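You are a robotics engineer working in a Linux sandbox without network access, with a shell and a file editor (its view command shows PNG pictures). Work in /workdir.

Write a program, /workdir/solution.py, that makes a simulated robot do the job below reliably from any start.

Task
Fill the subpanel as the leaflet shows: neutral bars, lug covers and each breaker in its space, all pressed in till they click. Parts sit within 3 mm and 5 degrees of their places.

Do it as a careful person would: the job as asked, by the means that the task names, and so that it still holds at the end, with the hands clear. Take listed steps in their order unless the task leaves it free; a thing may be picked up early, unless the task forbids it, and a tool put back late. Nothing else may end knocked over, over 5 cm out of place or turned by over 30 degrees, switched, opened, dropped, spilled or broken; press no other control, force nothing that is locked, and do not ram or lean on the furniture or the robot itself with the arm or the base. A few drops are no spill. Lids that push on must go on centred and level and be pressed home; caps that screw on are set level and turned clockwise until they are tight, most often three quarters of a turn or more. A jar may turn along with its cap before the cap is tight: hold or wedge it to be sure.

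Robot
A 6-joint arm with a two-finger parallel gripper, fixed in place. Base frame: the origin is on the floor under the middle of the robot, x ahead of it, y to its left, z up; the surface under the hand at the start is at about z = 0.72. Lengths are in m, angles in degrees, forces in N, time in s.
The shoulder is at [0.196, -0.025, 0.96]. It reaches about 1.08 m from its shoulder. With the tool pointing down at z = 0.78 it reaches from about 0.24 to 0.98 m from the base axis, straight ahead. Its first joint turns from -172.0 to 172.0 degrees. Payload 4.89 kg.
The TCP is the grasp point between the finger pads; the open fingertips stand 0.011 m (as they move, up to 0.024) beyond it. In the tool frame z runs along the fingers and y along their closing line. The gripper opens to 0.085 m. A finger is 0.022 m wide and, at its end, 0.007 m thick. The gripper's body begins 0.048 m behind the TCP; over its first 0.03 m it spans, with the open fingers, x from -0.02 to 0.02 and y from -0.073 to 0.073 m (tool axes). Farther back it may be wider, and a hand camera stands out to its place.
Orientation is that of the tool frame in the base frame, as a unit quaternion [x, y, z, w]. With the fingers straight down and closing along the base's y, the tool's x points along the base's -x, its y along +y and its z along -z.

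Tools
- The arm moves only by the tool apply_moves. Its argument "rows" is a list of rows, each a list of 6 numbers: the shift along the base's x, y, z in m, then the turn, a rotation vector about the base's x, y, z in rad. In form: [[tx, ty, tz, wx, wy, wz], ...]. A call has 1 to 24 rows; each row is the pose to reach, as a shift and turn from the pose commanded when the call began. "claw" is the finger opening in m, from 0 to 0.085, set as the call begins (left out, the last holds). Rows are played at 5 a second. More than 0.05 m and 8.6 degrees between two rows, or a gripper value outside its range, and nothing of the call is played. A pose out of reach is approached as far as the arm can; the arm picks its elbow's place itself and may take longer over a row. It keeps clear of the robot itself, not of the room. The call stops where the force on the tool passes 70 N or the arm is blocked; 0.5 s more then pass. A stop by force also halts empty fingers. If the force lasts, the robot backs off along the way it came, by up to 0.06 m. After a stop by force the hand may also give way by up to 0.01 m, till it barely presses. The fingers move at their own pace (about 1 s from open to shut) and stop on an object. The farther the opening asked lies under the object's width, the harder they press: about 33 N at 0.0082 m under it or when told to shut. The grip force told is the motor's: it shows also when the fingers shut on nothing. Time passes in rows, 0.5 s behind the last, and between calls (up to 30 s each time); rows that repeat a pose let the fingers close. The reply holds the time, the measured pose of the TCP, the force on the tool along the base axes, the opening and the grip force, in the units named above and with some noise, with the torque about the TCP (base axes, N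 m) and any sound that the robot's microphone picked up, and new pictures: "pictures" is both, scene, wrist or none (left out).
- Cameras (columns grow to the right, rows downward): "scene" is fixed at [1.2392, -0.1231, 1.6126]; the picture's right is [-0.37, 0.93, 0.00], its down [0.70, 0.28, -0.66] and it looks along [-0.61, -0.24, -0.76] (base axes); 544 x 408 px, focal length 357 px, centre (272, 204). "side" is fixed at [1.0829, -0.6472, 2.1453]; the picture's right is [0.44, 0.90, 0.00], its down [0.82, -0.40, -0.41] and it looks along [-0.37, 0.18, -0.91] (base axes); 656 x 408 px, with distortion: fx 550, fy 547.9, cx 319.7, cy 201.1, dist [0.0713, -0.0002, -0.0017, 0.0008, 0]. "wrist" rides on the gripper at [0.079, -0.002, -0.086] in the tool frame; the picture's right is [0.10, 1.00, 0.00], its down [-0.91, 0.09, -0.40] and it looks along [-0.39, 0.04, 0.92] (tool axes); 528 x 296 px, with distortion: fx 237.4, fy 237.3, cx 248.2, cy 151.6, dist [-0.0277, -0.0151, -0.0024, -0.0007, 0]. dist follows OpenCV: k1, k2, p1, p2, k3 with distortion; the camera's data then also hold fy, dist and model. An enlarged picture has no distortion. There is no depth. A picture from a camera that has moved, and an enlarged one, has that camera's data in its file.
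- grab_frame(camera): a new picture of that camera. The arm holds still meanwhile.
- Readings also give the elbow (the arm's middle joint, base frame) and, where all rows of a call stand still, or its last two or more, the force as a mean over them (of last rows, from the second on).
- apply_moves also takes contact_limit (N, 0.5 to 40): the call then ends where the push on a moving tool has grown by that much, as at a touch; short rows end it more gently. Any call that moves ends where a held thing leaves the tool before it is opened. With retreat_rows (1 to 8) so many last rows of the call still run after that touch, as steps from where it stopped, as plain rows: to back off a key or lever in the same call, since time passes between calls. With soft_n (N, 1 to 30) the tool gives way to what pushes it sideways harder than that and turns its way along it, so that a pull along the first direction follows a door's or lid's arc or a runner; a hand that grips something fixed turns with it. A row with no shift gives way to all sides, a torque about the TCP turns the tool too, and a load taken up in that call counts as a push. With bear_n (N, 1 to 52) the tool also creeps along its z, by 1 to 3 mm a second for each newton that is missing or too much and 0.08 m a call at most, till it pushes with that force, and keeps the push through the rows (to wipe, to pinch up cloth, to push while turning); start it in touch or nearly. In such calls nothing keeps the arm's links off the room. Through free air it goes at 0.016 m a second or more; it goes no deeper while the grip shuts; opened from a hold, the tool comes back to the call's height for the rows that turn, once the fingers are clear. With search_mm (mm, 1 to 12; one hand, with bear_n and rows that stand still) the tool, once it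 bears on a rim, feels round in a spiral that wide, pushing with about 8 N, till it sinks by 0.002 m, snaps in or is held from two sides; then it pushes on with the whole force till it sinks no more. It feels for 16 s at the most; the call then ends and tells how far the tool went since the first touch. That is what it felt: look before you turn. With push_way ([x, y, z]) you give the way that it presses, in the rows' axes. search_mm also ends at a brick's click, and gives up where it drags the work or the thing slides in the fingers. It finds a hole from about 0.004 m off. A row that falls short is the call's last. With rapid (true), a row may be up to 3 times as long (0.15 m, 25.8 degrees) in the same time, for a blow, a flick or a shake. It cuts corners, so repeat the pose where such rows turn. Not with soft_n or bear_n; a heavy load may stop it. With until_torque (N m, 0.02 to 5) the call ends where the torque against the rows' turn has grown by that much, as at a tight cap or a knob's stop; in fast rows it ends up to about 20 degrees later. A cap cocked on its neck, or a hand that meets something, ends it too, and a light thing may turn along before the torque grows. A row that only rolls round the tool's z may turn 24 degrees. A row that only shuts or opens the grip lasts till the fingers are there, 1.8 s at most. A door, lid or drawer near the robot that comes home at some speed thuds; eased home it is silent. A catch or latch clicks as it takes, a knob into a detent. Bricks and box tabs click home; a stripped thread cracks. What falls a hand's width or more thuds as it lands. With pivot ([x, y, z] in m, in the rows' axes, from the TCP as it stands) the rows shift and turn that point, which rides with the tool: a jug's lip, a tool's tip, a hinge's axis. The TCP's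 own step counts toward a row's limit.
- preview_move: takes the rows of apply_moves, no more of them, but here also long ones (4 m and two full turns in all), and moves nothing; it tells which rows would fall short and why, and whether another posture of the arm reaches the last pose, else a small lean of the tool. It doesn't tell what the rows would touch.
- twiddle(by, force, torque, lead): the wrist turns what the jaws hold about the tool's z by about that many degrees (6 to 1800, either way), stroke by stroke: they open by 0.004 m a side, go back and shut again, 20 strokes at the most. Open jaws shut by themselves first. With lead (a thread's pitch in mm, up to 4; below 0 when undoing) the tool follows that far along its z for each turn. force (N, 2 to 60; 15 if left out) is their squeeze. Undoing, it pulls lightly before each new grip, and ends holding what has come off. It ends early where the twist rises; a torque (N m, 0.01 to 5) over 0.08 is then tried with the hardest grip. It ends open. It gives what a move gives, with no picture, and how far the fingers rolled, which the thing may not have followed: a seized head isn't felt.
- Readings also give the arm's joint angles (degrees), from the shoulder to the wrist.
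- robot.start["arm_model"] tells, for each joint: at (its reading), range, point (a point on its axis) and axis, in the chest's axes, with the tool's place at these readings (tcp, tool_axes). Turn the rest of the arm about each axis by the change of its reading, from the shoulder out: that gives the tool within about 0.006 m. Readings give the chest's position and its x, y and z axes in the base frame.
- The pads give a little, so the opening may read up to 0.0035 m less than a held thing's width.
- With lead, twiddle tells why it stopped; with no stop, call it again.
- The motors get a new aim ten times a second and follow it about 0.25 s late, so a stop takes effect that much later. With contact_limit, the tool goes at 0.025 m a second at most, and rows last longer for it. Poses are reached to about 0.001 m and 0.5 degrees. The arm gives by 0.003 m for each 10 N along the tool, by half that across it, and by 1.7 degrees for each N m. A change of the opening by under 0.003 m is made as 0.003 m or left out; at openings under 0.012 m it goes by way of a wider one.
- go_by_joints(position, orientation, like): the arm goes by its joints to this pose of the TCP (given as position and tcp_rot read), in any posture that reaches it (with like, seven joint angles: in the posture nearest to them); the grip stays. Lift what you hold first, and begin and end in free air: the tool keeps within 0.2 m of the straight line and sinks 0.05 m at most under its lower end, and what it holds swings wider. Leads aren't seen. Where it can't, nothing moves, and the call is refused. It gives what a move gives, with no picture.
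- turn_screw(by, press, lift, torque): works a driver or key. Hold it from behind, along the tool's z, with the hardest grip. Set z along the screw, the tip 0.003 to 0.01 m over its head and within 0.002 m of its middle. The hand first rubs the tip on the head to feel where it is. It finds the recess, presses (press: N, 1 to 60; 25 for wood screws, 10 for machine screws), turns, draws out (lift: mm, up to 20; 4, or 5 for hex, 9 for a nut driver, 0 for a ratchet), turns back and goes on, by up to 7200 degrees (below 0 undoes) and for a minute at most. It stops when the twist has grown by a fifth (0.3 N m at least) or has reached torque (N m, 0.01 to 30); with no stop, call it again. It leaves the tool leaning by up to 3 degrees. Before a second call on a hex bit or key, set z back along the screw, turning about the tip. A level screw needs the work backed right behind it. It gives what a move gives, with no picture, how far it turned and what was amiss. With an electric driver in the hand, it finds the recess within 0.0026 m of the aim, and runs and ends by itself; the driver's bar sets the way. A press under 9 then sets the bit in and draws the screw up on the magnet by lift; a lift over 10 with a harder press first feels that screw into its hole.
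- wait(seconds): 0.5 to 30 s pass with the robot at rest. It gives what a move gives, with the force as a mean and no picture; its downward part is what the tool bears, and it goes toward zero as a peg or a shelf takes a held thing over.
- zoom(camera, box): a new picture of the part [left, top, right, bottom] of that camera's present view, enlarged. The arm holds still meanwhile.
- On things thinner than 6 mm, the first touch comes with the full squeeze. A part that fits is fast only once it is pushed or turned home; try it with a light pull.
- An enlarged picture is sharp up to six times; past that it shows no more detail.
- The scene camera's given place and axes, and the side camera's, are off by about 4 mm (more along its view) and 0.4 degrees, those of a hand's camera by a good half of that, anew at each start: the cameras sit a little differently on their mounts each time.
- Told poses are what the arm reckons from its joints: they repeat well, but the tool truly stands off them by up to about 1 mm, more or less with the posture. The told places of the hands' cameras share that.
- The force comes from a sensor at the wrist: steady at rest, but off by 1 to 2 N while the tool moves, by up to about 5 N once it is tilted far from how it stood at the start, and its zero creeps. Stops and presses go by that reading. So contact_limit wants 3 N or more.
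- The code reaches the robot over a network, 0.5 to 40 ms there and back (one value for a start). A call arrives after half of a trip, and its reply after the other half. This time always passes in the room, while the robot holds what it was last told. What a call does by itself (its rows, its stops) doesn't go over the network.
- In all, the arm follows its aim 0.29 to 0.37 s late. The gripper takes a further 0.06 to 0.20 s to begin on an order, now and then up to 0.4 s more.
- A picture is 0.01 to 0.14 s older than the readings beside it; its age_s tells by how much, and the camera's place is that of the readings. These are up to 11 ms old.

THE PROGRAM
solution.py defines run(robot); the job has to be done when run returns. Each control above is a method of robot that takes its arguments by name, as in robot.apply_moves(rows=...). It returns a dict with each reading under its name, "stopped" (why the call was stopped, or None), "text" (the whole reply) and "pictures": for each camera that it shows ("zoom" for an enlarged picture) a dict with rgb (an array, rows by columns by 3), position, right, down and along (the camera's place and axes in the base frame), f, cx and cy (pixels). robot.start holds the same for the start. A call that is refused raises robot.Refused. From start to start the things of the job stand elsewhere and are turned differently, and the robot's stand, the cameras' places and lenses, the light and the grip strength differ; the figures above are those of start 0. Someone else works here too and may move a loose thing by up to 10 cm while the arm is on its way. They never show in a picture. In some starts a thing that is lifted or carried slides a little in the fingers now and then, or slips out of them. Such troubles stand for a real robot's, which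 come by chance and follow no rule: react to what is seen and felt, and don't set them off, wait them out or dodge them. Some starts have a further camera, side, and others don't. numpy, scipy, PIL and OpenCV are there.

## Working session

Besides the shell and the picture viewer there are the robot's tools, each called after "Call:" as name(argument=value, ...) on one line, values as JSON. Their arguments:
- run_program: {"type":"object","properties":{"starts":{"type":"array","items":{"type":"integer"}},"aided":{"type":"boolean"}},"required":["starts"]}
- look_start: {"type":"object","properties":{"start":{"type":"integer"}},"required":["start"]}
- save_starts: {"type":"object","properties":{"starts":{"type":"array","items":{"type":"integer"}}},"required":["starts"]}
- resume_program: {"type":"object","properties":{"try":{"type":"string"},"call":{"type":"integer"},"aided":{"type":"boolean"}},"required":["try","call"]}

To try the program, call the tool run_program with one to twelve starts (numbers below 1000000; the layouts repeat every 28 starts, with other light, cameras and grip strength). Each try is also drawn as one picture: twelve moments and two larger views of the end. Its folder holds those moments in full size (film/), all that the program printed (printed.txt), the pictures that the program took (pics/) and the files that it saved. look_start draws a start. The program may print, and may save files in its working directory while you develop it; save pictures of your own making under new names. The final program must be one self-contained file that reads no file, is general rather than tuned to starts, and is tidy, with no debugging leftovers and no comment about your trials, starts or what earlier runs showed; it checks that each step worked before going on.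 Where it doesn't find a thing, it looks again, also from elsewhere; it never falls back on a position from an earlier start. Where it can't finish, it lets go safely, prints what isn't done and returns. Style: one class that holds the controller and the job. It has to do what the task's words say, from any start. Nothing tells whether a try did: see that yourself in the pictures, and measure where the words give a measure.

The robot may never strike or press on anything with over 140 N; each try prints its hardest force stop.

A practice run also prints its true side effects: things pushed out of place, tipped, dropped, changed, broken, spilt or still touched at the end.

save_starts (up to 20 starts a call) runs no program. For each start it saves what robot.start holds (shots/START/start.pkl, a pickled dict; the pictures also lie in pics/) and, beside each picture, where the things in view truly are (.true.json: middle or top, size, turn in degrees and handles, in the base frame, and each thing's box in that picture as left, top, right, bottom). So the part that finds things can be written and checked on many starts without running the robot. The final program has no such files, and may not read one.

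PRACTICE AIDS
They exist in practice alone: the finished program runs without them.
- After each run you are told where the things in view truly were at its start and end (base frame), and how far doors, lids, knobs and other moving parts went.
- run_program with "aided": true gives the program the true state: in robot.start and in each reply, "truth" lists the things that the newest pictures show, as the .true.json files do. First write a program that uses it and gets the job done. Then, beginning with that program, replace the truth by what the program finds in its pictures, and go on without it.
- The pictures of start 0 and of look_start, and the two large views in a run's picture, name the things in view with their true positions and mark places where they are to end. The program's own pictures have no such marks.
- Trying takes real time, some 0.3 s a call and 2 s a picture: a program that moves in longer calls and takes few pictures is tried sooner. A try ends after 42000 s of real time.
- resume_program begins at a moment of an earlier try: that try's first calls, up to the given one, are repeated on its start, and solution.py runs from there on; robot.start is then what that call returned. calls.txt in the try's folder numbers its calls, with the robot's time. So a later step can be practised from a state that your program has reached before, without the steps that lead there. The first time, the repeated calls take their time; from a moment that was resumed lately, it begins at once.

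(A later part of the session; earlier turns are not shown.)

```bash
cd /workdir; ls runs; cut -c1-170 runs/*_start8/log.txt; grep -v survey runs/*_start16/log.txt | cut -c1-170
```

```text
003_start0
004_start0
005_start0
006_start0
007_start16
007_start8
[0s c0 v0] ik [[-67.9    8.79 100.29 109.08  90.   -68.02]] [-67.9, 8.8, 0.0, 100.3, 109.1, 90.0, -68.0] [ 80.3   -0.84 -86.2 ] [-0.36 -0.06  0.93]
[16s c4 v4] coarse [ 581.78 -327.88  735.  ]
[40s c21 v17] panel [ 582.59 -328.4   739.92] 50.43925867257825 0.9316779909008719 [0.28 1.03 0.34] [-0.26  0.11  0.06] (np.float64(0.7382228798140071), 8539)
[47s c30 v24] survey 1 -0.07 (0, 0) [-0.  0.] 0.3895942007396336 6 [-0.04 -0.04  0.04  0.06  0.02 -0.01]
[51s c33 v26] survey 1 -0.07 (-0.35, 0.15) [-0.34  0.14] 0.36474381918676424 2 [ 0.02 -0.02 -0.04 -0.04  0.02 -0.01]
[53s c38 v30] survey 1 -0.07 (0.15, 0.4) [0.15 0.39] 0.3606002872706151 4 [ 0.08 -0.02 -0.   -0.03  0.12  0.12]
[55s c41 v32] survey 1 0.19 (0, 0) [-0. -0.] 0.39009063369140873 2 [-0.05 -0.02  0.05 -0.04  0.03 -0.07]
[56s c44 v34] survey 1 0.19 (-0.35, 0.15) [-0.34  0.14] 0.3652420260846754 2 [ 0.03 -0.07  0.02 -0.03 -0.02 -0.04]
[59s c49 v38] survey 1 0.19 (0.15, 0.4) [0.15 0.39] 0.3593101861921 4 [-0.03 -0.07  0.11  0.1   0.04 -0.01]
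[60s c50 v39] scene (np.float64(0.6226501285386513), 1972)
[62s c55 v44] side (np.float64(0.7054875924630518), 2158)
[68s c63 v50] survey -1 -0.07 (0, 0) [-0.  0.] 0.3901838418998189 4 [-0.04 -0.   -0.05 -0.2   0.03 -0.14]
[69s c66 v52] survey -1 -0.07 (0.35, 0.15) [0.34 0.15] 0.3652172946109806 2 [0.04 0.04 0.09 0.06 0.04 0.05]
[71s c69 v54] survey -1 -0.07 (-0.15, 0.4) [-0.14  0.39] 0.35937658977589737 2 [-0.08 -0.02 -0.01  0.01 -0.02 -0.06]
[73s c72 v56] survey -1 0.19 (0, 0) [-0.  0.] 0.38908541858917056 2 [-0.   -0.07 -0.01 -0.02 -0.02 -0.07]
[77s c76 v58] survey -1 0.19 (0.35, 0.15) [0.34 0.14] 0.36558940004437557 2 [-0.01 -0.01  0.01 -0.04  0.01  0.01]
[80s c81 v62] survey -1 0.19 (-0.15, 0.4) [-0.15  0.38] 0.35953523013029454 4 [-0.02 -0.    0.02 -0.06  0.   -0.02]
[85s c89 v69] front [-0.28 -0.09] 0.27717963523917666 1
[87s c91 v70] front [ 0.29 -0.09] 0.27768475461268904 1
[89s c93 v71] front [-0.29 -0.09] 0.2770061214679629 1
[90s c95 v72] front [ 0.29 -0.09] 0.27626429601652536 1
[90s c95 v72] done 68.44632339477539
[0s c0 v0] ik [[-95.26  17.47  84.59 102.06  90.   -95.26]] [-95.3, 17.4, 0.0, 84.6, 102.1, 90.0, -95.3] [ 80.8   2.1 -81.5] [-0.43  0.01  0.9 ]
[16s c4 v4] coarse [ 550.9  -541.09  735.  ]
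[41s c21 v17] panel [ 559.17 -522.29  722.8 ] 40.23995926626433 0.9123725207358134 [ 0.26 -2.67  1.13] [-0.12 -0.24 -0.17] (np.float64(0.5260617010311757), 8166)
[62s c56 v45] scene (np.float64(0.6483450425563128), 2122)
[65s c62 v51] side (np.float64(0.5765045066630593), 2502)
[80s c85 v67]    ! ["out of reach, approached as far as the arm can: row 4 (row 4: the arm would meet the robot's body; short by 0.009 m and 3.0 degrees)"] [1.2, 0.1, -0.
[80s c85 v67] Traceback (most recent call last):
  File "solution.py", line 914, in run
    V=j.look_over(np.array([side*.4,y,.01]),[.2,.15,0],slope,.38,.7*MM)
  File "solution.py", line 818, in look_over
    self.face(apply(self.panel, middle), way, distance, wide)
    ~~~~~~~~~^^^^^^^^^^^^^^^^^^^^^^^^^^^^^^^^^^^^^^^^^^^^^^^^
  File "solution.py", line 811, in face
    return self.travel(pose)
           ~~~~~~~~~~~^^^^^^
  File "solution.py", line 755, in travel
    self.follow(np.concatenate([path[:-2][:1], path[:-2][1::2], path[-2:]]))
    ~~~~~~~~~~~^^^^^^^^^^^^^^^^^^^^^^^^^^^^^^^^^^^^^^^^^^^^^^^^^^^^^^^^^^^^^
  File "solution.py", line 693, in follow
    if self.command(np.vstack([rows, rows[-1]]), **options):
       ~~~~~~~~~~~~^^^^^^^^^^^^^^^^^^^^^^^^^^^^^^^^^^^^^^^^
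  File "solution.py", line 685, in command
    raise RuntimeError("a pose was out of reach")
RuntimeError: a pose was out of reach

[80s c85 v67] done 57.885183334350586
```

```bash
cd /workdir && ls -la . dev tools runs && wc -l dev/*.py
```

```text
.:
total 88
drwxr-xr-x  9 agent agent  4096 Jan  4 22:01 .
drwxr-xr-x 22 root  root   4096 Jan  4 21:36 ..
drwxr-xr-x  2 agent agent  4096 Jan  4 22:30 dev
drwxr-xr-x  2 agent agent  4096 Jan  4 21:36 pics
drwxr-xr-x  8 agent agent  4096 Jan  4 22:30 runs
drwxr-xr-x 30 agent agent  4096 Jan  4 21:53 shots
-rw-r--r--  1 agent agent 47570 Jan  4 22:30 solution.py
drwxr-xr-x  3 agent agent  4096 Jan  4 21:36 start0
drwxr-xr-x  2 agent agent  4096 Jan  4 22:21 tools
drwxr-xr-x  2 agent agent  4096 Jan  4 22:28 view

dev:
total 120
drwxr-xr-x 2 agent agent  4096 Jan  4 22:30 .
drwxr-xr-x 9 agent agent  4096 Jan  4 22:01 ..
-rw-r--r-- 1 agent agent  3455 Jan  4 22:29 1_geom.py
-rw-r--r-- 1 agent agent  6026 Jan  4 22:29 2_shapes.py
-rw-r--r-- 1 agent agent 13578 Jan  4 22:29 3_vision.py
-rw-r--r-- 1 agent agent  7535 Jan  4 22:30 5_arm.py
-rw-r--r-- 1 agent agent 13582 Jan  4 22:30 7_job.py
-rw-r--r-- 1 agent agent  2287 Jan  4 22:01 base0.py
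-rw-r--r-- 1 agent agent   378 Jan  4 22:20 build.py
-rw-r--r-- 1 agent agent 44176 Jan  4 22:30 lib.py
-rw-r--r-- 1 agent agent  1529 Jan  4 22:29 rec.py
-rw-r--r-- 1 agent agent  1862 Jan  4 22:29 x_survey.py

runs:
total 32
drwxr-xr-x 8 agent agent 4096 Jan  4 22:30 .
drwxr-xr-x 9 agent agent 4096 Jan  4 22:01 ..
drwxr-xr-x 4 agent agent 4096 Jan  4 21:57 003_start0
drwxr-xr-x 4 agent agent 4096 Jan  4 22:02 004_start0
drwxr-xr-x 4 agent agent 4096 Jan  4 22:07 005_start0
drwxr-xr-x 4 agent agent 4096 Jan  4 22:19 006_start0
drwxr-xr-x 4 agent agent 4096 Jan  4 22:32 007_start16
drwxr-xr-x 4 agent agent 4096 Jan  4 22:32 007_start8

tools:
total 52
drwxr-xr-x 2 agent agent 4096 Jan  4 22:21 .
drwxr-xr-x 9 agent agent 4096 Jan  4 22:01 ..
-rw-r--r-- 1 agent agent 5509 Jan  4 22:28 coarse.pkl
-rw-r--r-- 1 agent agent 1527 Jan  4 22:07 geo.py
-rw-r--r-- 1 agent agent  560 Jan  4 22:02 lv.py
-rw-r--r-- 1 agent agent 2803 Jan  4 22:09 m_panel.py
-rw-r--r-- 1 agent agent 1733 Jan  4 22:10 m_parts.py
-rw-r--r-- 1 agent agent 4564 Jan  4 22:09 meas.py
-rw-r--r-- 1 agent agent  776 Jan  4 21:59 mont.py
-rw-r--r-- 1 agent agent 1467 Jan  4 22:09 panel0.pkl
-rw-r--r-- 1 agent agent  395 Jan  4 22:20 truth.py
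  106 dev/1_geom.py
  120 dev/2_shapes.py
  262 dev/3_vision.py
  135 dev/5_arm.py
  250 dev/7_job.py
   50 dev/base0.py
    7 dev/build.py
  873 dev/lib.py
   24 dev/rec.py
   27 dev/x_survey.py
 1854 total
```

```bash
cd /workdir && cat dev/1_geom.py dev/2_shapes.py
```

```text
"""Fills the subpanel as its leaflet shows.

The panel and the parts are found by fitting box models to the edges and colours of several
pictures. A part that does not stand upright is turned up by setting it down and gripping it anew.
Each part is measured in the hand, lowered into its seat and pressed until it clicks.

Poses are 4 x 4 matrices in the base frame, in metres. The tables of measures are in millimetres.
"""
import itertools
import re
from types import SimpleNamespace as Record

import cv2
import numpy as np
from scipy.spatial.transform import Rotation

MM = 0.001
X, Y, Z = np.eye(3)


# ---------------------------------------------------------------- geometry

def frame(rotation=np.eye(3), place=np.zeros(3)):
    """One pose, or a stack of poses, from rotations and places."""
    rotation, place = np.asarray(rotation, float), np.asarray(place, float)
    pose = np.zeros(np.broadcast_shapes(rotation.shape[:-2], place.shape[:-1]) + (4, 4))
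    pose[..., :3, :3], pose[..., :3, 3], pose[..., 3, 3] = rotation, place, 1
    return pose


def shift(place):
    return frame(place=place)


def spin(vector):
    """Rotation matrices from rotation vectors."""
    return Rotation.from_rotvec(vector).as_matrix()


def turn(axis, degrees):
    return spin(np.multiply.outer(np.radians(degrees), axis))


def spin_of(rotation):
    return Rotation.from_matrix(rotation).as_rotvec()


def angle_between(a, b):
    """The angle in degrees between the orientations of two poses."""
    trace = np.sum(a[..., :3, :3] * b[..., :3, :3], axis=(-1, -2))
    return np.degrees(np.arccos(np.clip((trace - 1) / 2, -1, 1)))


def length(vectors):
    return np.linalg.norm(vectors, axis=-1)


def unit(vectors):
    return vectors / np.maximum(length(vectors), 1e-12)[..., None]


def inverse(pose):
    return np.linalg.inv(pose)


def apply(pose, points):
    """Points carried by a pose; a stack of poses gives a stack of point sets."""
    points = np.asarray(points, float)
    if points.ndim == 1:
        return pose[..., :3, :3] @ points + pose[..., :3, 3]
    return points @ np.swapaxes(pose[..., :3, :3], -1, -2) + pose[..., None, :3, 3]


def swing(a, b):
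    """The least rotation that takes the direction a to the direction b."""
    axis = np.cross(a, b)
    return spin(unit(axis) * np.arctan2(length(axis), a @ b))


def nudged(pose, step, pivot):
    """The pose after a shift step[:3] and a turn step[3:] about the pivot."""
    rotation = spin(step[..., 3:6])
    return frame(rotation, pivot + step[..., :3] - rotation @ pivot) @ pose


def corners(box):
    """The eight corners of a box given as rows of (low, high)."""
    return np.array(list(itertools.product(*box)))


def inside(points, boxes):
    points = points[:, None]
    return ((points > boxes[:, :, 0]) & (points < boxes[:, :, 1])).all(2).any(1)


def hidden(points, eye, boxes, skin=0.4 * MM):
    """Which of the points have one of the boxes between them and the eye."""
    boxes = boxes[(np.diff(boxes)[..., 0] > 2 * skin).all(1)]
    ray = eye - points
    ray = 1 / np.where(abs(ray) < 1e-9, 1e-9, ray)
    enter, leave = 0.0, 1.0
    for axis in range(3):
        a = (boxes[:, axis, 0] + skin - points[:, axis, None]) * ray[:, axis, None]
        b = (boxes[:, axis, 1] - skin - points[:, axis, None]) * ray[:, axis, None]
        enter, leave = np.maximum(enter, np.minimum(a, b)), np.minimum(leave, np.maximum(a, b))
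    return (enter < leave).any(1)


# ---------------------------------------------------------------- shapes
# The panel's frame lies on the board under its middle: x along the row of spaces, y to the leaflet.

PITCH, SPACES = 25.4, 14
PAN_TOP, BOARD_THICKNESS = 23.0, 15.0
BOARD_HEIGHT = 0.735  # roughly, in metres: a first guess for the cameras
LUGS = ((-140, 88, 40), (-65, 88, 40))
HOLDERS = ((-90, -92, 45), (90, -92, 45))
POLES = {"red": 1, "blue": 1, "white": 1, "orange": 2, "green": 2}


def block(x, y, half_x, half_y, low, high, colour=None):
    return ((x - half_x, x + half_x), (y - half_y, y + half_y), (low, high)), colour


def panel_design():
    blocks = [block(0, 0, 210.4, 128.2, 0, 5, "steel"), block(0, 0, 183.3, 44, 5, PAN_TOP, "black"),
              block(0, -51, 183.3, 7, 5, PAN_TOP, "black"),
              block(105, 89.1, 65.2, 23.2, 5, 5.2, "white"),
              block(0, -51.15, 178.1, 6.25, PAN_TOP, PAN_TOP + 0.15, "white")]
    for side in (-1, 1):
        blocks += [block(side * 209.1, 0, 1.3, 128.2, 5, 69.6, "steel"),
                   block(0, side * 126.9, 210.4, 1.3, 5, 69.6, "steel"),
                   block(side * 180.65, 0, 2.65, 44, PAN_TOP, 33.2, "black"),
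                   block(0, side * 41.35, 183.3, 2.65, PAN_TOP, 33.2, "black")]
        for x, y, z in HOLDERS:
            blocks += [block(x + side * 52.3, y, 2.2, 10.7, z, 50.6, "black"),
                       block(x, y + side * 8.45, 54.5, 2.25, z, 50.6, "black")]
    blocks += [block(x, y, 54.5, 10.7, 5, z, "black") for x, y, z in HOLDERS]
    blocks += [block(x, y, 17.6, 17.6, 5, 39.8, "black") for x, y, _ in LUGS]
    blocks += [block(x, y, 10.1, 10.1, 39.8, 56.3, "steel") for x, y, _ in LUGS]
    blocks += [block((k - 6.5) * PITCH, 23.1, 1.4, 9.8, PAN_TOP, 35, "brass") for k in range(SPACES)]
    return blocks, [((x, y, 58.8), Z, 4.25, "black") for x, y, _ in LUGS]


def breaker_design(colour):
    poles, case = POLES[colour], "white" if colour == "white" else "black"
    half = poles * PITCH / 2 - 0.3
    blocks = [block(0, 0, half, 38, 0, 41.6, case), block(0, 0, half, 22, 41.6, 57.3, case),
              block(0, -4, half - 5.9, 3.6, 57.3, 67, "black" if colour == "white" else colour),
              block(0, 0, half, 22, 57.3, 57.5, colour)]
    dots = [(((k - (poles - 1) / 2) * PITCH, -30, 43.4), Z, 3.6, "brass") for k in range(poles)]
    if colour == "white":
        dots.append(((0, 12.5, 58.2), Z, 3.3, "yellow"))
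    return blocks, dots


def bar_design():
    along = 10.5 * np.arange(-4, 5)
    holes = [((x, side * 6.05, 11), side * Y, 2.1, "black") for x in along for side in (-1, 1)]
    return [block(0, 0, 50, 6, 0, 18, "steel")], holes + [((x, 0, 19.6), Z, 2.7, "brass") for x in along]


def cover_design():
    walls = [block(side * 12, 0, 1.5, 13.5, 0, 19, "yellow") for side in (-1, 1)]
    walls += [block(0, side * 12, 13.5, 1.5, 0, 19, "yellow") for side in (-1, 1)]
    return walls + [block(0, 0, 13.5, 13.5, 19, 23, "yellow")], []


def spaced(low, high, step):
    count = max(1, round((high - low) / step))
    return low + (np.arange(count) + 0.5) * (high - low) / count


def creases(boxes, step):
    """Points and directions along the edges of a body made of boxes; a thin box is a print on it."""
    points, ways = [], []
    solids = boxes[(np.diff(boxes)[..., 0] > 1).all(1)]
    for box, axis in itertools.product(boxes, range(3)):
        thin = box[2, 1] - box[2, 0] < 1
        if thin and axis == 2:
            continue
        spans = [box[0], box[1], box[2, 1:] if thin else box[2]]
        spans[axis] = spaced(*box[axis], step)
        line = np.array(list(itertools.product(*spans)))
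        a, b = np.delete(np.eye(3), axis, 0) * 0.5
        filled = sum(inside(line + i * a + j * b, solids).astype(int) for i in (-1, 1) for j in (-1, 1))
        line = line[filled == 2 if thin else filled % 2 == 1]
        points.append(line)
        ways.append(np.tile(np.eye(3)[axis], (len(line), 1)))
    return np.vstack(points), np.vstack(ways)


def faces(boxes, colours, step):
    """Points on the outer faces of a body made of boxes, with their normals and colours."""
    points, normals, paints = [], [], []
    for (box, colour), axis, side in itertools.product(zip(boxes, colours), range(3), (0, 1)):
        if box[2, 1] - box[2, 0] < 1 and (axis, side) != (2, 1):
            continue
        spans = [spaced(*span, step) for span in box]
        spans[axis] = box[axis, side:side + 1]
        normal = np.eye(3)[axis] * (2 * side - 1)
        grid = np.array(list(itertools.product(*spans)))
        grid = grid[~inside(grid + 0.1 * normal, boxes)]
        points += list(grid)
        normals += [normal] * len(grid)
        paints += [colour] * len(grid)
    return np.array(points), np.array(normals), np.array(paints)


def make_shape(kind, scale):
    """The model of a thing: its boxes, points on its edges and coloured points on its faces."""
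    designs = {"panel": panel_design, "bar": bar_design, "cover": cover_design}
    blocks, dots = designs[kind]() if kind in designs else breaker_design(kind)
    step = {"panel": 6.0, "bar": 2.5, "cover": 2.0}.get(kind, 3.0)
    boxes = np.array([box for box, _ in blocks], float)
    edges, ways = creases(boxes, step)
    skin, normals, paints = faces(boxes, [colour for _, colour in blocks], 2 * step)
    for centre, normal, radius, colour in dots:
        spokes = turn(normal, np.arange(0, 360, 60)) @ X
        edges, ways = np.vstack([edges, centre + radius * spokes]), np.vstack([ways, np.cross(normal, spokes)])
        bare = length(skin - centre) > radius + 1.2
        skin, normals = np.vstack([skin[bare], centre]), np.vstack([normals[bare], normal])
        paints = np.append(paints[bare], colour)
    size = scale * MM
    bounds = size * np.stack([boxes[:, :, 0].min(0), boxes[:, :, 1].max(0)], 1)
    return Record(kind=kind, size=size, boxes=boxes * size, bounds=bounds, centre=bounds.mean(1),
                  edges=edges * size, ways=ways, skin=skin * size, normals=normals, paints=paints)
```

```bash
cd /workdir && cat dev/3_vision.py
```

```text
# ---------------------------------------------------------------- pictures

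def make_view(picture, camera=None):
    """A picture without distortion, with its camera's pose and the maps that the fitting uses."""
    rgb = np.asarray(picture["rgb"], np.float32)
    axes = np.array([picture["right"], picture["down"], picture["along"]]).T
    return Record(rgb=rgb, log=np.log(cv2.GaussianBlur(rgb, (0, 0), 0.7) + 25),
                  pose=frame(spin(spin_of(axes)), picture["position"]), camera=camera, f=picture["f"],
                  centre=np.array([picture["cx"], picture["cy"]]) - 0.5,
                  extent=np.array(rgb.shape[1::-1]), blinds=[], maps={})


def project(view, points):
    local = (points - view.pose[:3, 3]) @ view.pose[:3, :3]
    return view.centre + view.f * local[..., :2] / np.maximum(local[..., 2:], 0.01)


def in_picture(view, pixels, border=3):
    return ((pixels > border) & (pixels < view.extent - 1 - border)).all(-1)


def pixels_per_metre(view, point):
    return view.f / max((point - view.pose[:3, 3]) @ view.pose[:3, 2], 0.05)


def sample(image, pixels):
    grid = np.asarray(pixels, np.float32).reshape(-1, pixels.shape[-2], 2)
    values = cv2.remap(image, grid, None, cv2.INTER_LINEAR, borderMode=cv2.BORDER_REPLICATE)
    return values.reshape(pixels.shape[:-1] + image.shape[2:])


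def plane_grid(pose, xs, ys, height=0.0):
    """The points of a grid on a plane of the pose, by rows of y."""
    x, y = np.meshgrid(xs, ys)
    return apply(pose, np.stack([x, y, np.full_like(x, height)], -1))


def in_sight(view, points, others=()):
    """Which points lie in the picture, with neither the hand nor another body in front of them."""
    seen, eye = in_picture(view, project(view, points)), view.pose[:3, 3]
    if not seen.any():
        return seen
    middle = points[seen].mean(0)
    reach, ray = length(points[seen] - middle).max(), eye - middle
    for pose, boxes in itertools.chain(view.blinds, others):
        offsets = apply(pose, boxes.mean(2)) - middle
        along = np.clip(offsets @ ray / (ray @ ray), 0, 1)
        near = length(offsets - along[:, None] * ray) < reach + length(np.diff(boxes)[..., 0]) / 2
        if near.any():
            back = inverse(pose)
            seen[seen] = ~hidden(apply(back, points[seen]), apply(back, eye), boxes[near])
    return seen


def seen_edges(view, shape, pose, others=()):
    eye = apply(inverse(pose), view.pose[:3, 3])
    seen = in_sight(view, apply(pose, shape.edges), others)
    seen &= abs(np.sum(unit(eye - shape.edges) * shape.ways, 1)) < 0.96
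    seen[seen] = ~hidden(shape.edges[seen], eye, shape.boxes, 0.15 * MM)
    return np.flatnonzero(seen)


def seen_skin(view, shape, pose, others=()):
    eye = apply(inverse(pose), view.pose[:3, 3])
    seen = np.sum(unit(eye - shape.skin) * shape.normals, 1) > 0.25
    seen[seen] = in_sight(view, apply(pose, shape.skin[seen]), others)
    seen[seen] = ~hidden(shape.skin[seen], eye, shape.boxes, 0.15 * MM)
    return np.flatnonzero(seen)


def edge_pixels(view, shape, pose, chosen):
    """The chosen edge points in the base frame and in the picture, and the edges' normals there."""
    points = apply(pose, shape.edges[chosen])
    pixels = project(view, points)
    along = unit(project(view, points + MM * shape.ways[chosen] @ pose[:3, :3].T) - pixels)
    return points, pixels, along[:, ::-1] * [1, -1]


def nearest_edges(view, pixels, normals, reach):
    """How far along each normal the likeliest edge lies, in pixels, and how clear it is (0 to 1)."""
    steps = np.arange(-reach - 1.5, reach + 1.6, 0.5)
    line = pixels[:, None] + steps[:, None] * normals[:, None]
    aside = (normals[:, ::-1] * [1.5, -1.5])[:, None]
    profile = (sample(view.log, line - aside) + sample(view.log, line) + sample(view.log, line + aside)) / 3
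    slope = length(profile[:, 2:] - profile[:, :-2])
    before, at, after, steps = slope[:, :-2], slope[:, 1:-1], slope[:, 2:], steps[2:-2]
    merit = ((at >= before) & (at > after)) * np.sqrt(np.minimum(at, 0.2)) * np.exp(-(steps / reach) ** 2)
    best = np.arange(len(pixels)), merit.argmax(1)
    bend = np.minimum(before[best] - 2 * at[best] + after[best], -1e-6)
    offsets = steps[best[1]] + np.clip(0.25 * (before[best] - after[best]) / bend, -0.5, 0.5)
    return offsets, (merit[best] > 0) * np.clip((at[best] - 0.02) / 0.08, 0, 1)


def edge_field(image):
    """The edges of a picture as vectors at twice their normals' angle; a clear edge has length 1."""
    sharp = image - cv2.GaussianBlur(image, (0, 0), 3)
    gx, gy = (cv2.Sobel(sharp, cv2.CV_32F, *order) / 8 for order in ((1, 0), (0, 1)))
    xx, yy, xy = (cv2.transform(product, np.ones((1, 3))) for product in (gx * gx, gy * gy, gx * gy))
    power = xx + yy
    return np.dstack([xx - yy, 2 * xy]) / (cv2.dilate(power, np.ones((5, 5))) + 0.03 ** 2)[..., None]


def doubled(normals):
    return np.stack([normals[..., 0] ** 2 - normals[..., 1] ** 2, 2 * normals[..., 0] * normals[..., 1]], -1)


def splat(spots, values, half, blur):
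    """A square stencil that holds the values at the spots, which are given in cells from its middle."""
    bins = [np.arange(-half, half + 2) - 0.5] * 2
    stencil = np.histogram2d(spots[:, 1], spots[:, 0], bins, weights=values)[0]
    return cv2.GaussianBlur(stencil.astype(np.float32), (0, 0), blur)


def find_panel(view, shape, near, reach):
    """The best match of the panel's shades and edges around a point of the board: merit and pose."""
    cell, half = 4 * MM, 70
    xs, ys = (np.arange(-reach - half * cell, reach + half * cell, cell) + at for at in near[:2])
    middle, eye = near + PAN_TOP * shape.size * Z, view.pose[:3, 3]
    height, level = near[2], middle[2]
    pixels = project(view, plane_grid(np.eye(4), xs, ys, level))
    flat = sample(cv2.GaussianBlur(view.log, (0, 0), 0.35 * cell * pixels_per_metre(view, middle)), pixels)
    grey, field = flat[..., 2].copy(), edge_field(flat) * in_picture(view, pixels)[..., None]
    usable = in_picture(view, pixels[half:-half, half:-half], 20)
    shades = np.select([shape.paints == "white", shape.paints == "steel"], [1.0, 0.6], 0.0)
    best = (-1.0, None)
    for yaws in (np.arange(0, 360, 3.0), np.arange(-3, 3.1, 0.5)):
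        if best[1] is not None:
            middle, yaws = best[1][:3, 3], yaws + np.degrees(spin_of(best[1][:3, :3])[2])
        ray = eye - middle

        def cast(points):
            return (points[:, :2] - np.outer(points[:, 2], ray[:2] / ray[2])) / cell

        for rotation in turn(Z, yaws):
            pose, far = frame(rotation, (height - level) * Z), ray @ rotation
            facing = np.maximum(shape.normals @ unit(far), 0) * ~hidden(shape.skin, far, shape.boxes)
            weight, shade = (splat(cast(apply(pose, shape.skin)), w, half, 1.2) for w in (facing, facing * shades))
            match = cv2.matchTemplate(grey, shade / np.maximum(weight, 1e-6), cv2.TM_CCOEFF_NORMED,
                                      mask=(weight > 0.04).astype(np.float32))
            seen = ~hidden(shape.edges, far, shape.boxes)
            ways = -doubled(unit(cast(shape.ways[seen] @ rotation.T))) / seen.sum()
            lines = np.dstack([splat(cast(apply(pose, shape.edges[seen])), w, half, 0.8) for w in ways.T])
            match = np.clip(np.nan_to_num(match), 0, 1) * cv2.matchTemplate(field, lines, cv2.TM_CCORR) * usable
            row, column = np.unravel_index(match.argmax(), match.shape)
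            if match[row, column] > best[0]:
                best = match[row, column], frame(rotation, [xs[column + half], ys[row + half], height])
    return best


# ---------------------------------------------------------------- fitting

def blurred_field(view, blur):
    """The edge field, smoothed by about so many pixels."""
    level = int(np.clip(round(np.log2(blur)), 0, 4))
    if ("field", level) not in view.maps:
        if "field" not in view.maps:
            view.maps["field"] = edge_field(view.log)
        sigma = 2.0 ** level
        view.maps["field", level] = cv2.GaussianBlur(view.maps["field"], (0, 0), sigma) * np.float32(1.4 * sigma)
    return view.maps["field", level]


def climb(merit, pose, pivot, spread, rounds, count=160):
    """Searches the poses around one for the highest merit, by drawing ever closer round the best."""
    random = np.random.default_rng(0)
    mean, cover = np.zeros(6), np.diag(np.square(spread) + 1e-12) if np.ndim(spread) == 1 else spread
    best = mean
    for _ in range(rounds):
        steps = mean + random.standard_normal((count, 6)) @ np.linalg.cholesky(cover).T
        steps[:2] = best, mean
        elite = steps[np.argsort(-merit(nudged(pose, steps, pivot)))[:count // 10]]
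        cover = 0.25 * cover + 0.75 * (elite - mean).T @ (elite - mean) / len(elite)
        best, mean = elite[0], elite.mean(0)
    return nudged(pose, best, pivot)


def edge_merit(shape, pose, views, blur, others=(), most=120):
    """A function that rates stacks of poses near this one by how well their edges show."""
    terms = []
    for view in views:
        chosen = seen_edges(view, shape, pose, others)
        if len(chosen) > 5:
            stride = 1 + len(chosen) // most
            points, _, normals = edge_pixels(view, shape, pose, chosen[::stride])
            field = blurred_field(view, blur * pixels_per_metre(view, points.mean(0)))
            terms.append((view, field, shape.edges[chosen[::stride]], doubled(normals), stride))
    total = max(1, sum(len(term[2]) * term[4] for term in terms))

    def merit(poses):
        rating = np.zeros(len(poses))
        for view, field, points, ways, weight in terms:
            match = np.sum(sample(field, project(view, apply(poses, points))) * ways, -1)
            rating += weight * np.minimum(match, 1).sum(-1)
        return rating / total
    return merit


def edge_equations(view, shape, pose, reach, others=()):
    """For each edge point in sight: where it is, which way and how far it should move, and a weight."""
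    chosen = seen_edges(view, shape, pose, others)
    if len(chosen) < 3:
        return np.zeros((0, 3)), np.zeros((0, 3)), np.zeros(0), np.zeros(0)
    points, pixels, normals = edge_pixels(view, shape, pose, chosen)
    density = view.f / ((points - view.pose[:3, 3]) @ view.pose[:3, 2])
    span = max(2, round(reach * np.median(density)))
    offsets, clarity = nearest_edges(view, pixels, normals, span)
    ways = np.column_stack([normals, -np.sum(normals * (pixels - view.centre), 1) / view.f]) @ view.pose[:3, :3].T
    weights = clarity / (1 + (offsets / (0.3 * span)) ** 2) / (1 + (1.5 / MM / density) ** 2)
    return points, ways, offsets / density, weights


def refine(shape, pose, views, reaches, others=(), freedom=np.eye(6)):
    """Draws a pose onto the edges in the pictures; freedom's columns are the motions allowed."""
    for reach in reaches:
        pivot = apply(pose, shape.centre)
        points, ways, gaps, weights = map(np.concatenate, zip(*(
            edge_equations(view, shape, pose, reach * MM, others) for view in views)))
        rows = np.hstack([ways, np.cross(points - pivot, ways)]) @ freedom
        damping = freedom.T @ np.diag([0.3] * 3 + [0.3 * 0.02 ** 2] * 3) @ freedom
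        step = np.linalg.solve(rows.T * weights @ rows + damping, rows.T @ (weights * gaps))
        pose = nudged(pose, freedom @ step, pivot)
    return pose


def edge_support(shape, pose, views, others=()):
    """The share of the edges in sight that the pictures show in their place, and their number."""
    found = []
    for view in views:
        chosen = seen_edges(view, shape, pose, others)
        if len(chosen) >= 3:
            points, pixels, normals = edge_pixels(view, shape, pose, chosen)
            slack = np.hypot(0.8, 0.6 * MM * pixels_per_metre(view, points.mean(0)))
            offsets, clarity = nearest_edges(view, pixels, normals, max(2, round(1.5 * slack)))
            field = sample(blurred_field(view, 1), pixels + offsets[:, None] * normals)
            aligned = np.sum(unit(field) * doubled(normals), 1) > 0.7
            found.append(aligned * np.minimum(2 * clarity, 1) * np.exp(-(offsets / slack) ** 4))
    found = np.concatenate(found) if found else np.zeros(0)
    return found.sum() / max(len(found), 1), len(found)


def adjust(pose, scale, views, reaches, mount, move_panel=True):
    """Fits a camera's error on its mount, and the panel's pose and scale, to pictures of the panel."""
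    doubt = np.array([0.02] * 3 + [0.1, 0.05] + [0.003] * 3 + [0.005] * 3)
    doubt[:5] *= 1 if move_panel else 1e-5
    for reach in reaches:
        shape, normal, right = make_shape("panel", scale), np.diag((2 * MM / doubt) ** 2), np.zeros(11)
        right[5:] = -normal[5:, 5:] @ np.r_[mount[:3, 3], spin_of(mount[:3, :3])]
        for view in views:
            points, ways, gaps, weights = edge_equations(view, shape, pose, reach * MM)
            arms, axes = points - pose[:3, 3], view.pose[:3, :3]
            rows = np.column_stack([ways, np.cross(arms, ways)[:, 2], np.sum(arms * ways, 1),
                                    -ways @ axes, -np.cross(points - view.pose[:3, 3], ways) @ axes])
            normal, right = normal + rows.T * weights @ rows, right + rows.T @ (weights * gaps)
        step = np.linalg.solve(normal, right)
        pose, scale = nudged(pose, np.r_[step[:3], 0, 0, step[3]], pose[:3, 3]), scale * (1 + step[4])
        change = frame(spin(step[8:]), step[5:8])
        mount = mount @ change
        for view in views:
            view.pose = view.pose @ change
    return pose, scale, mount
```

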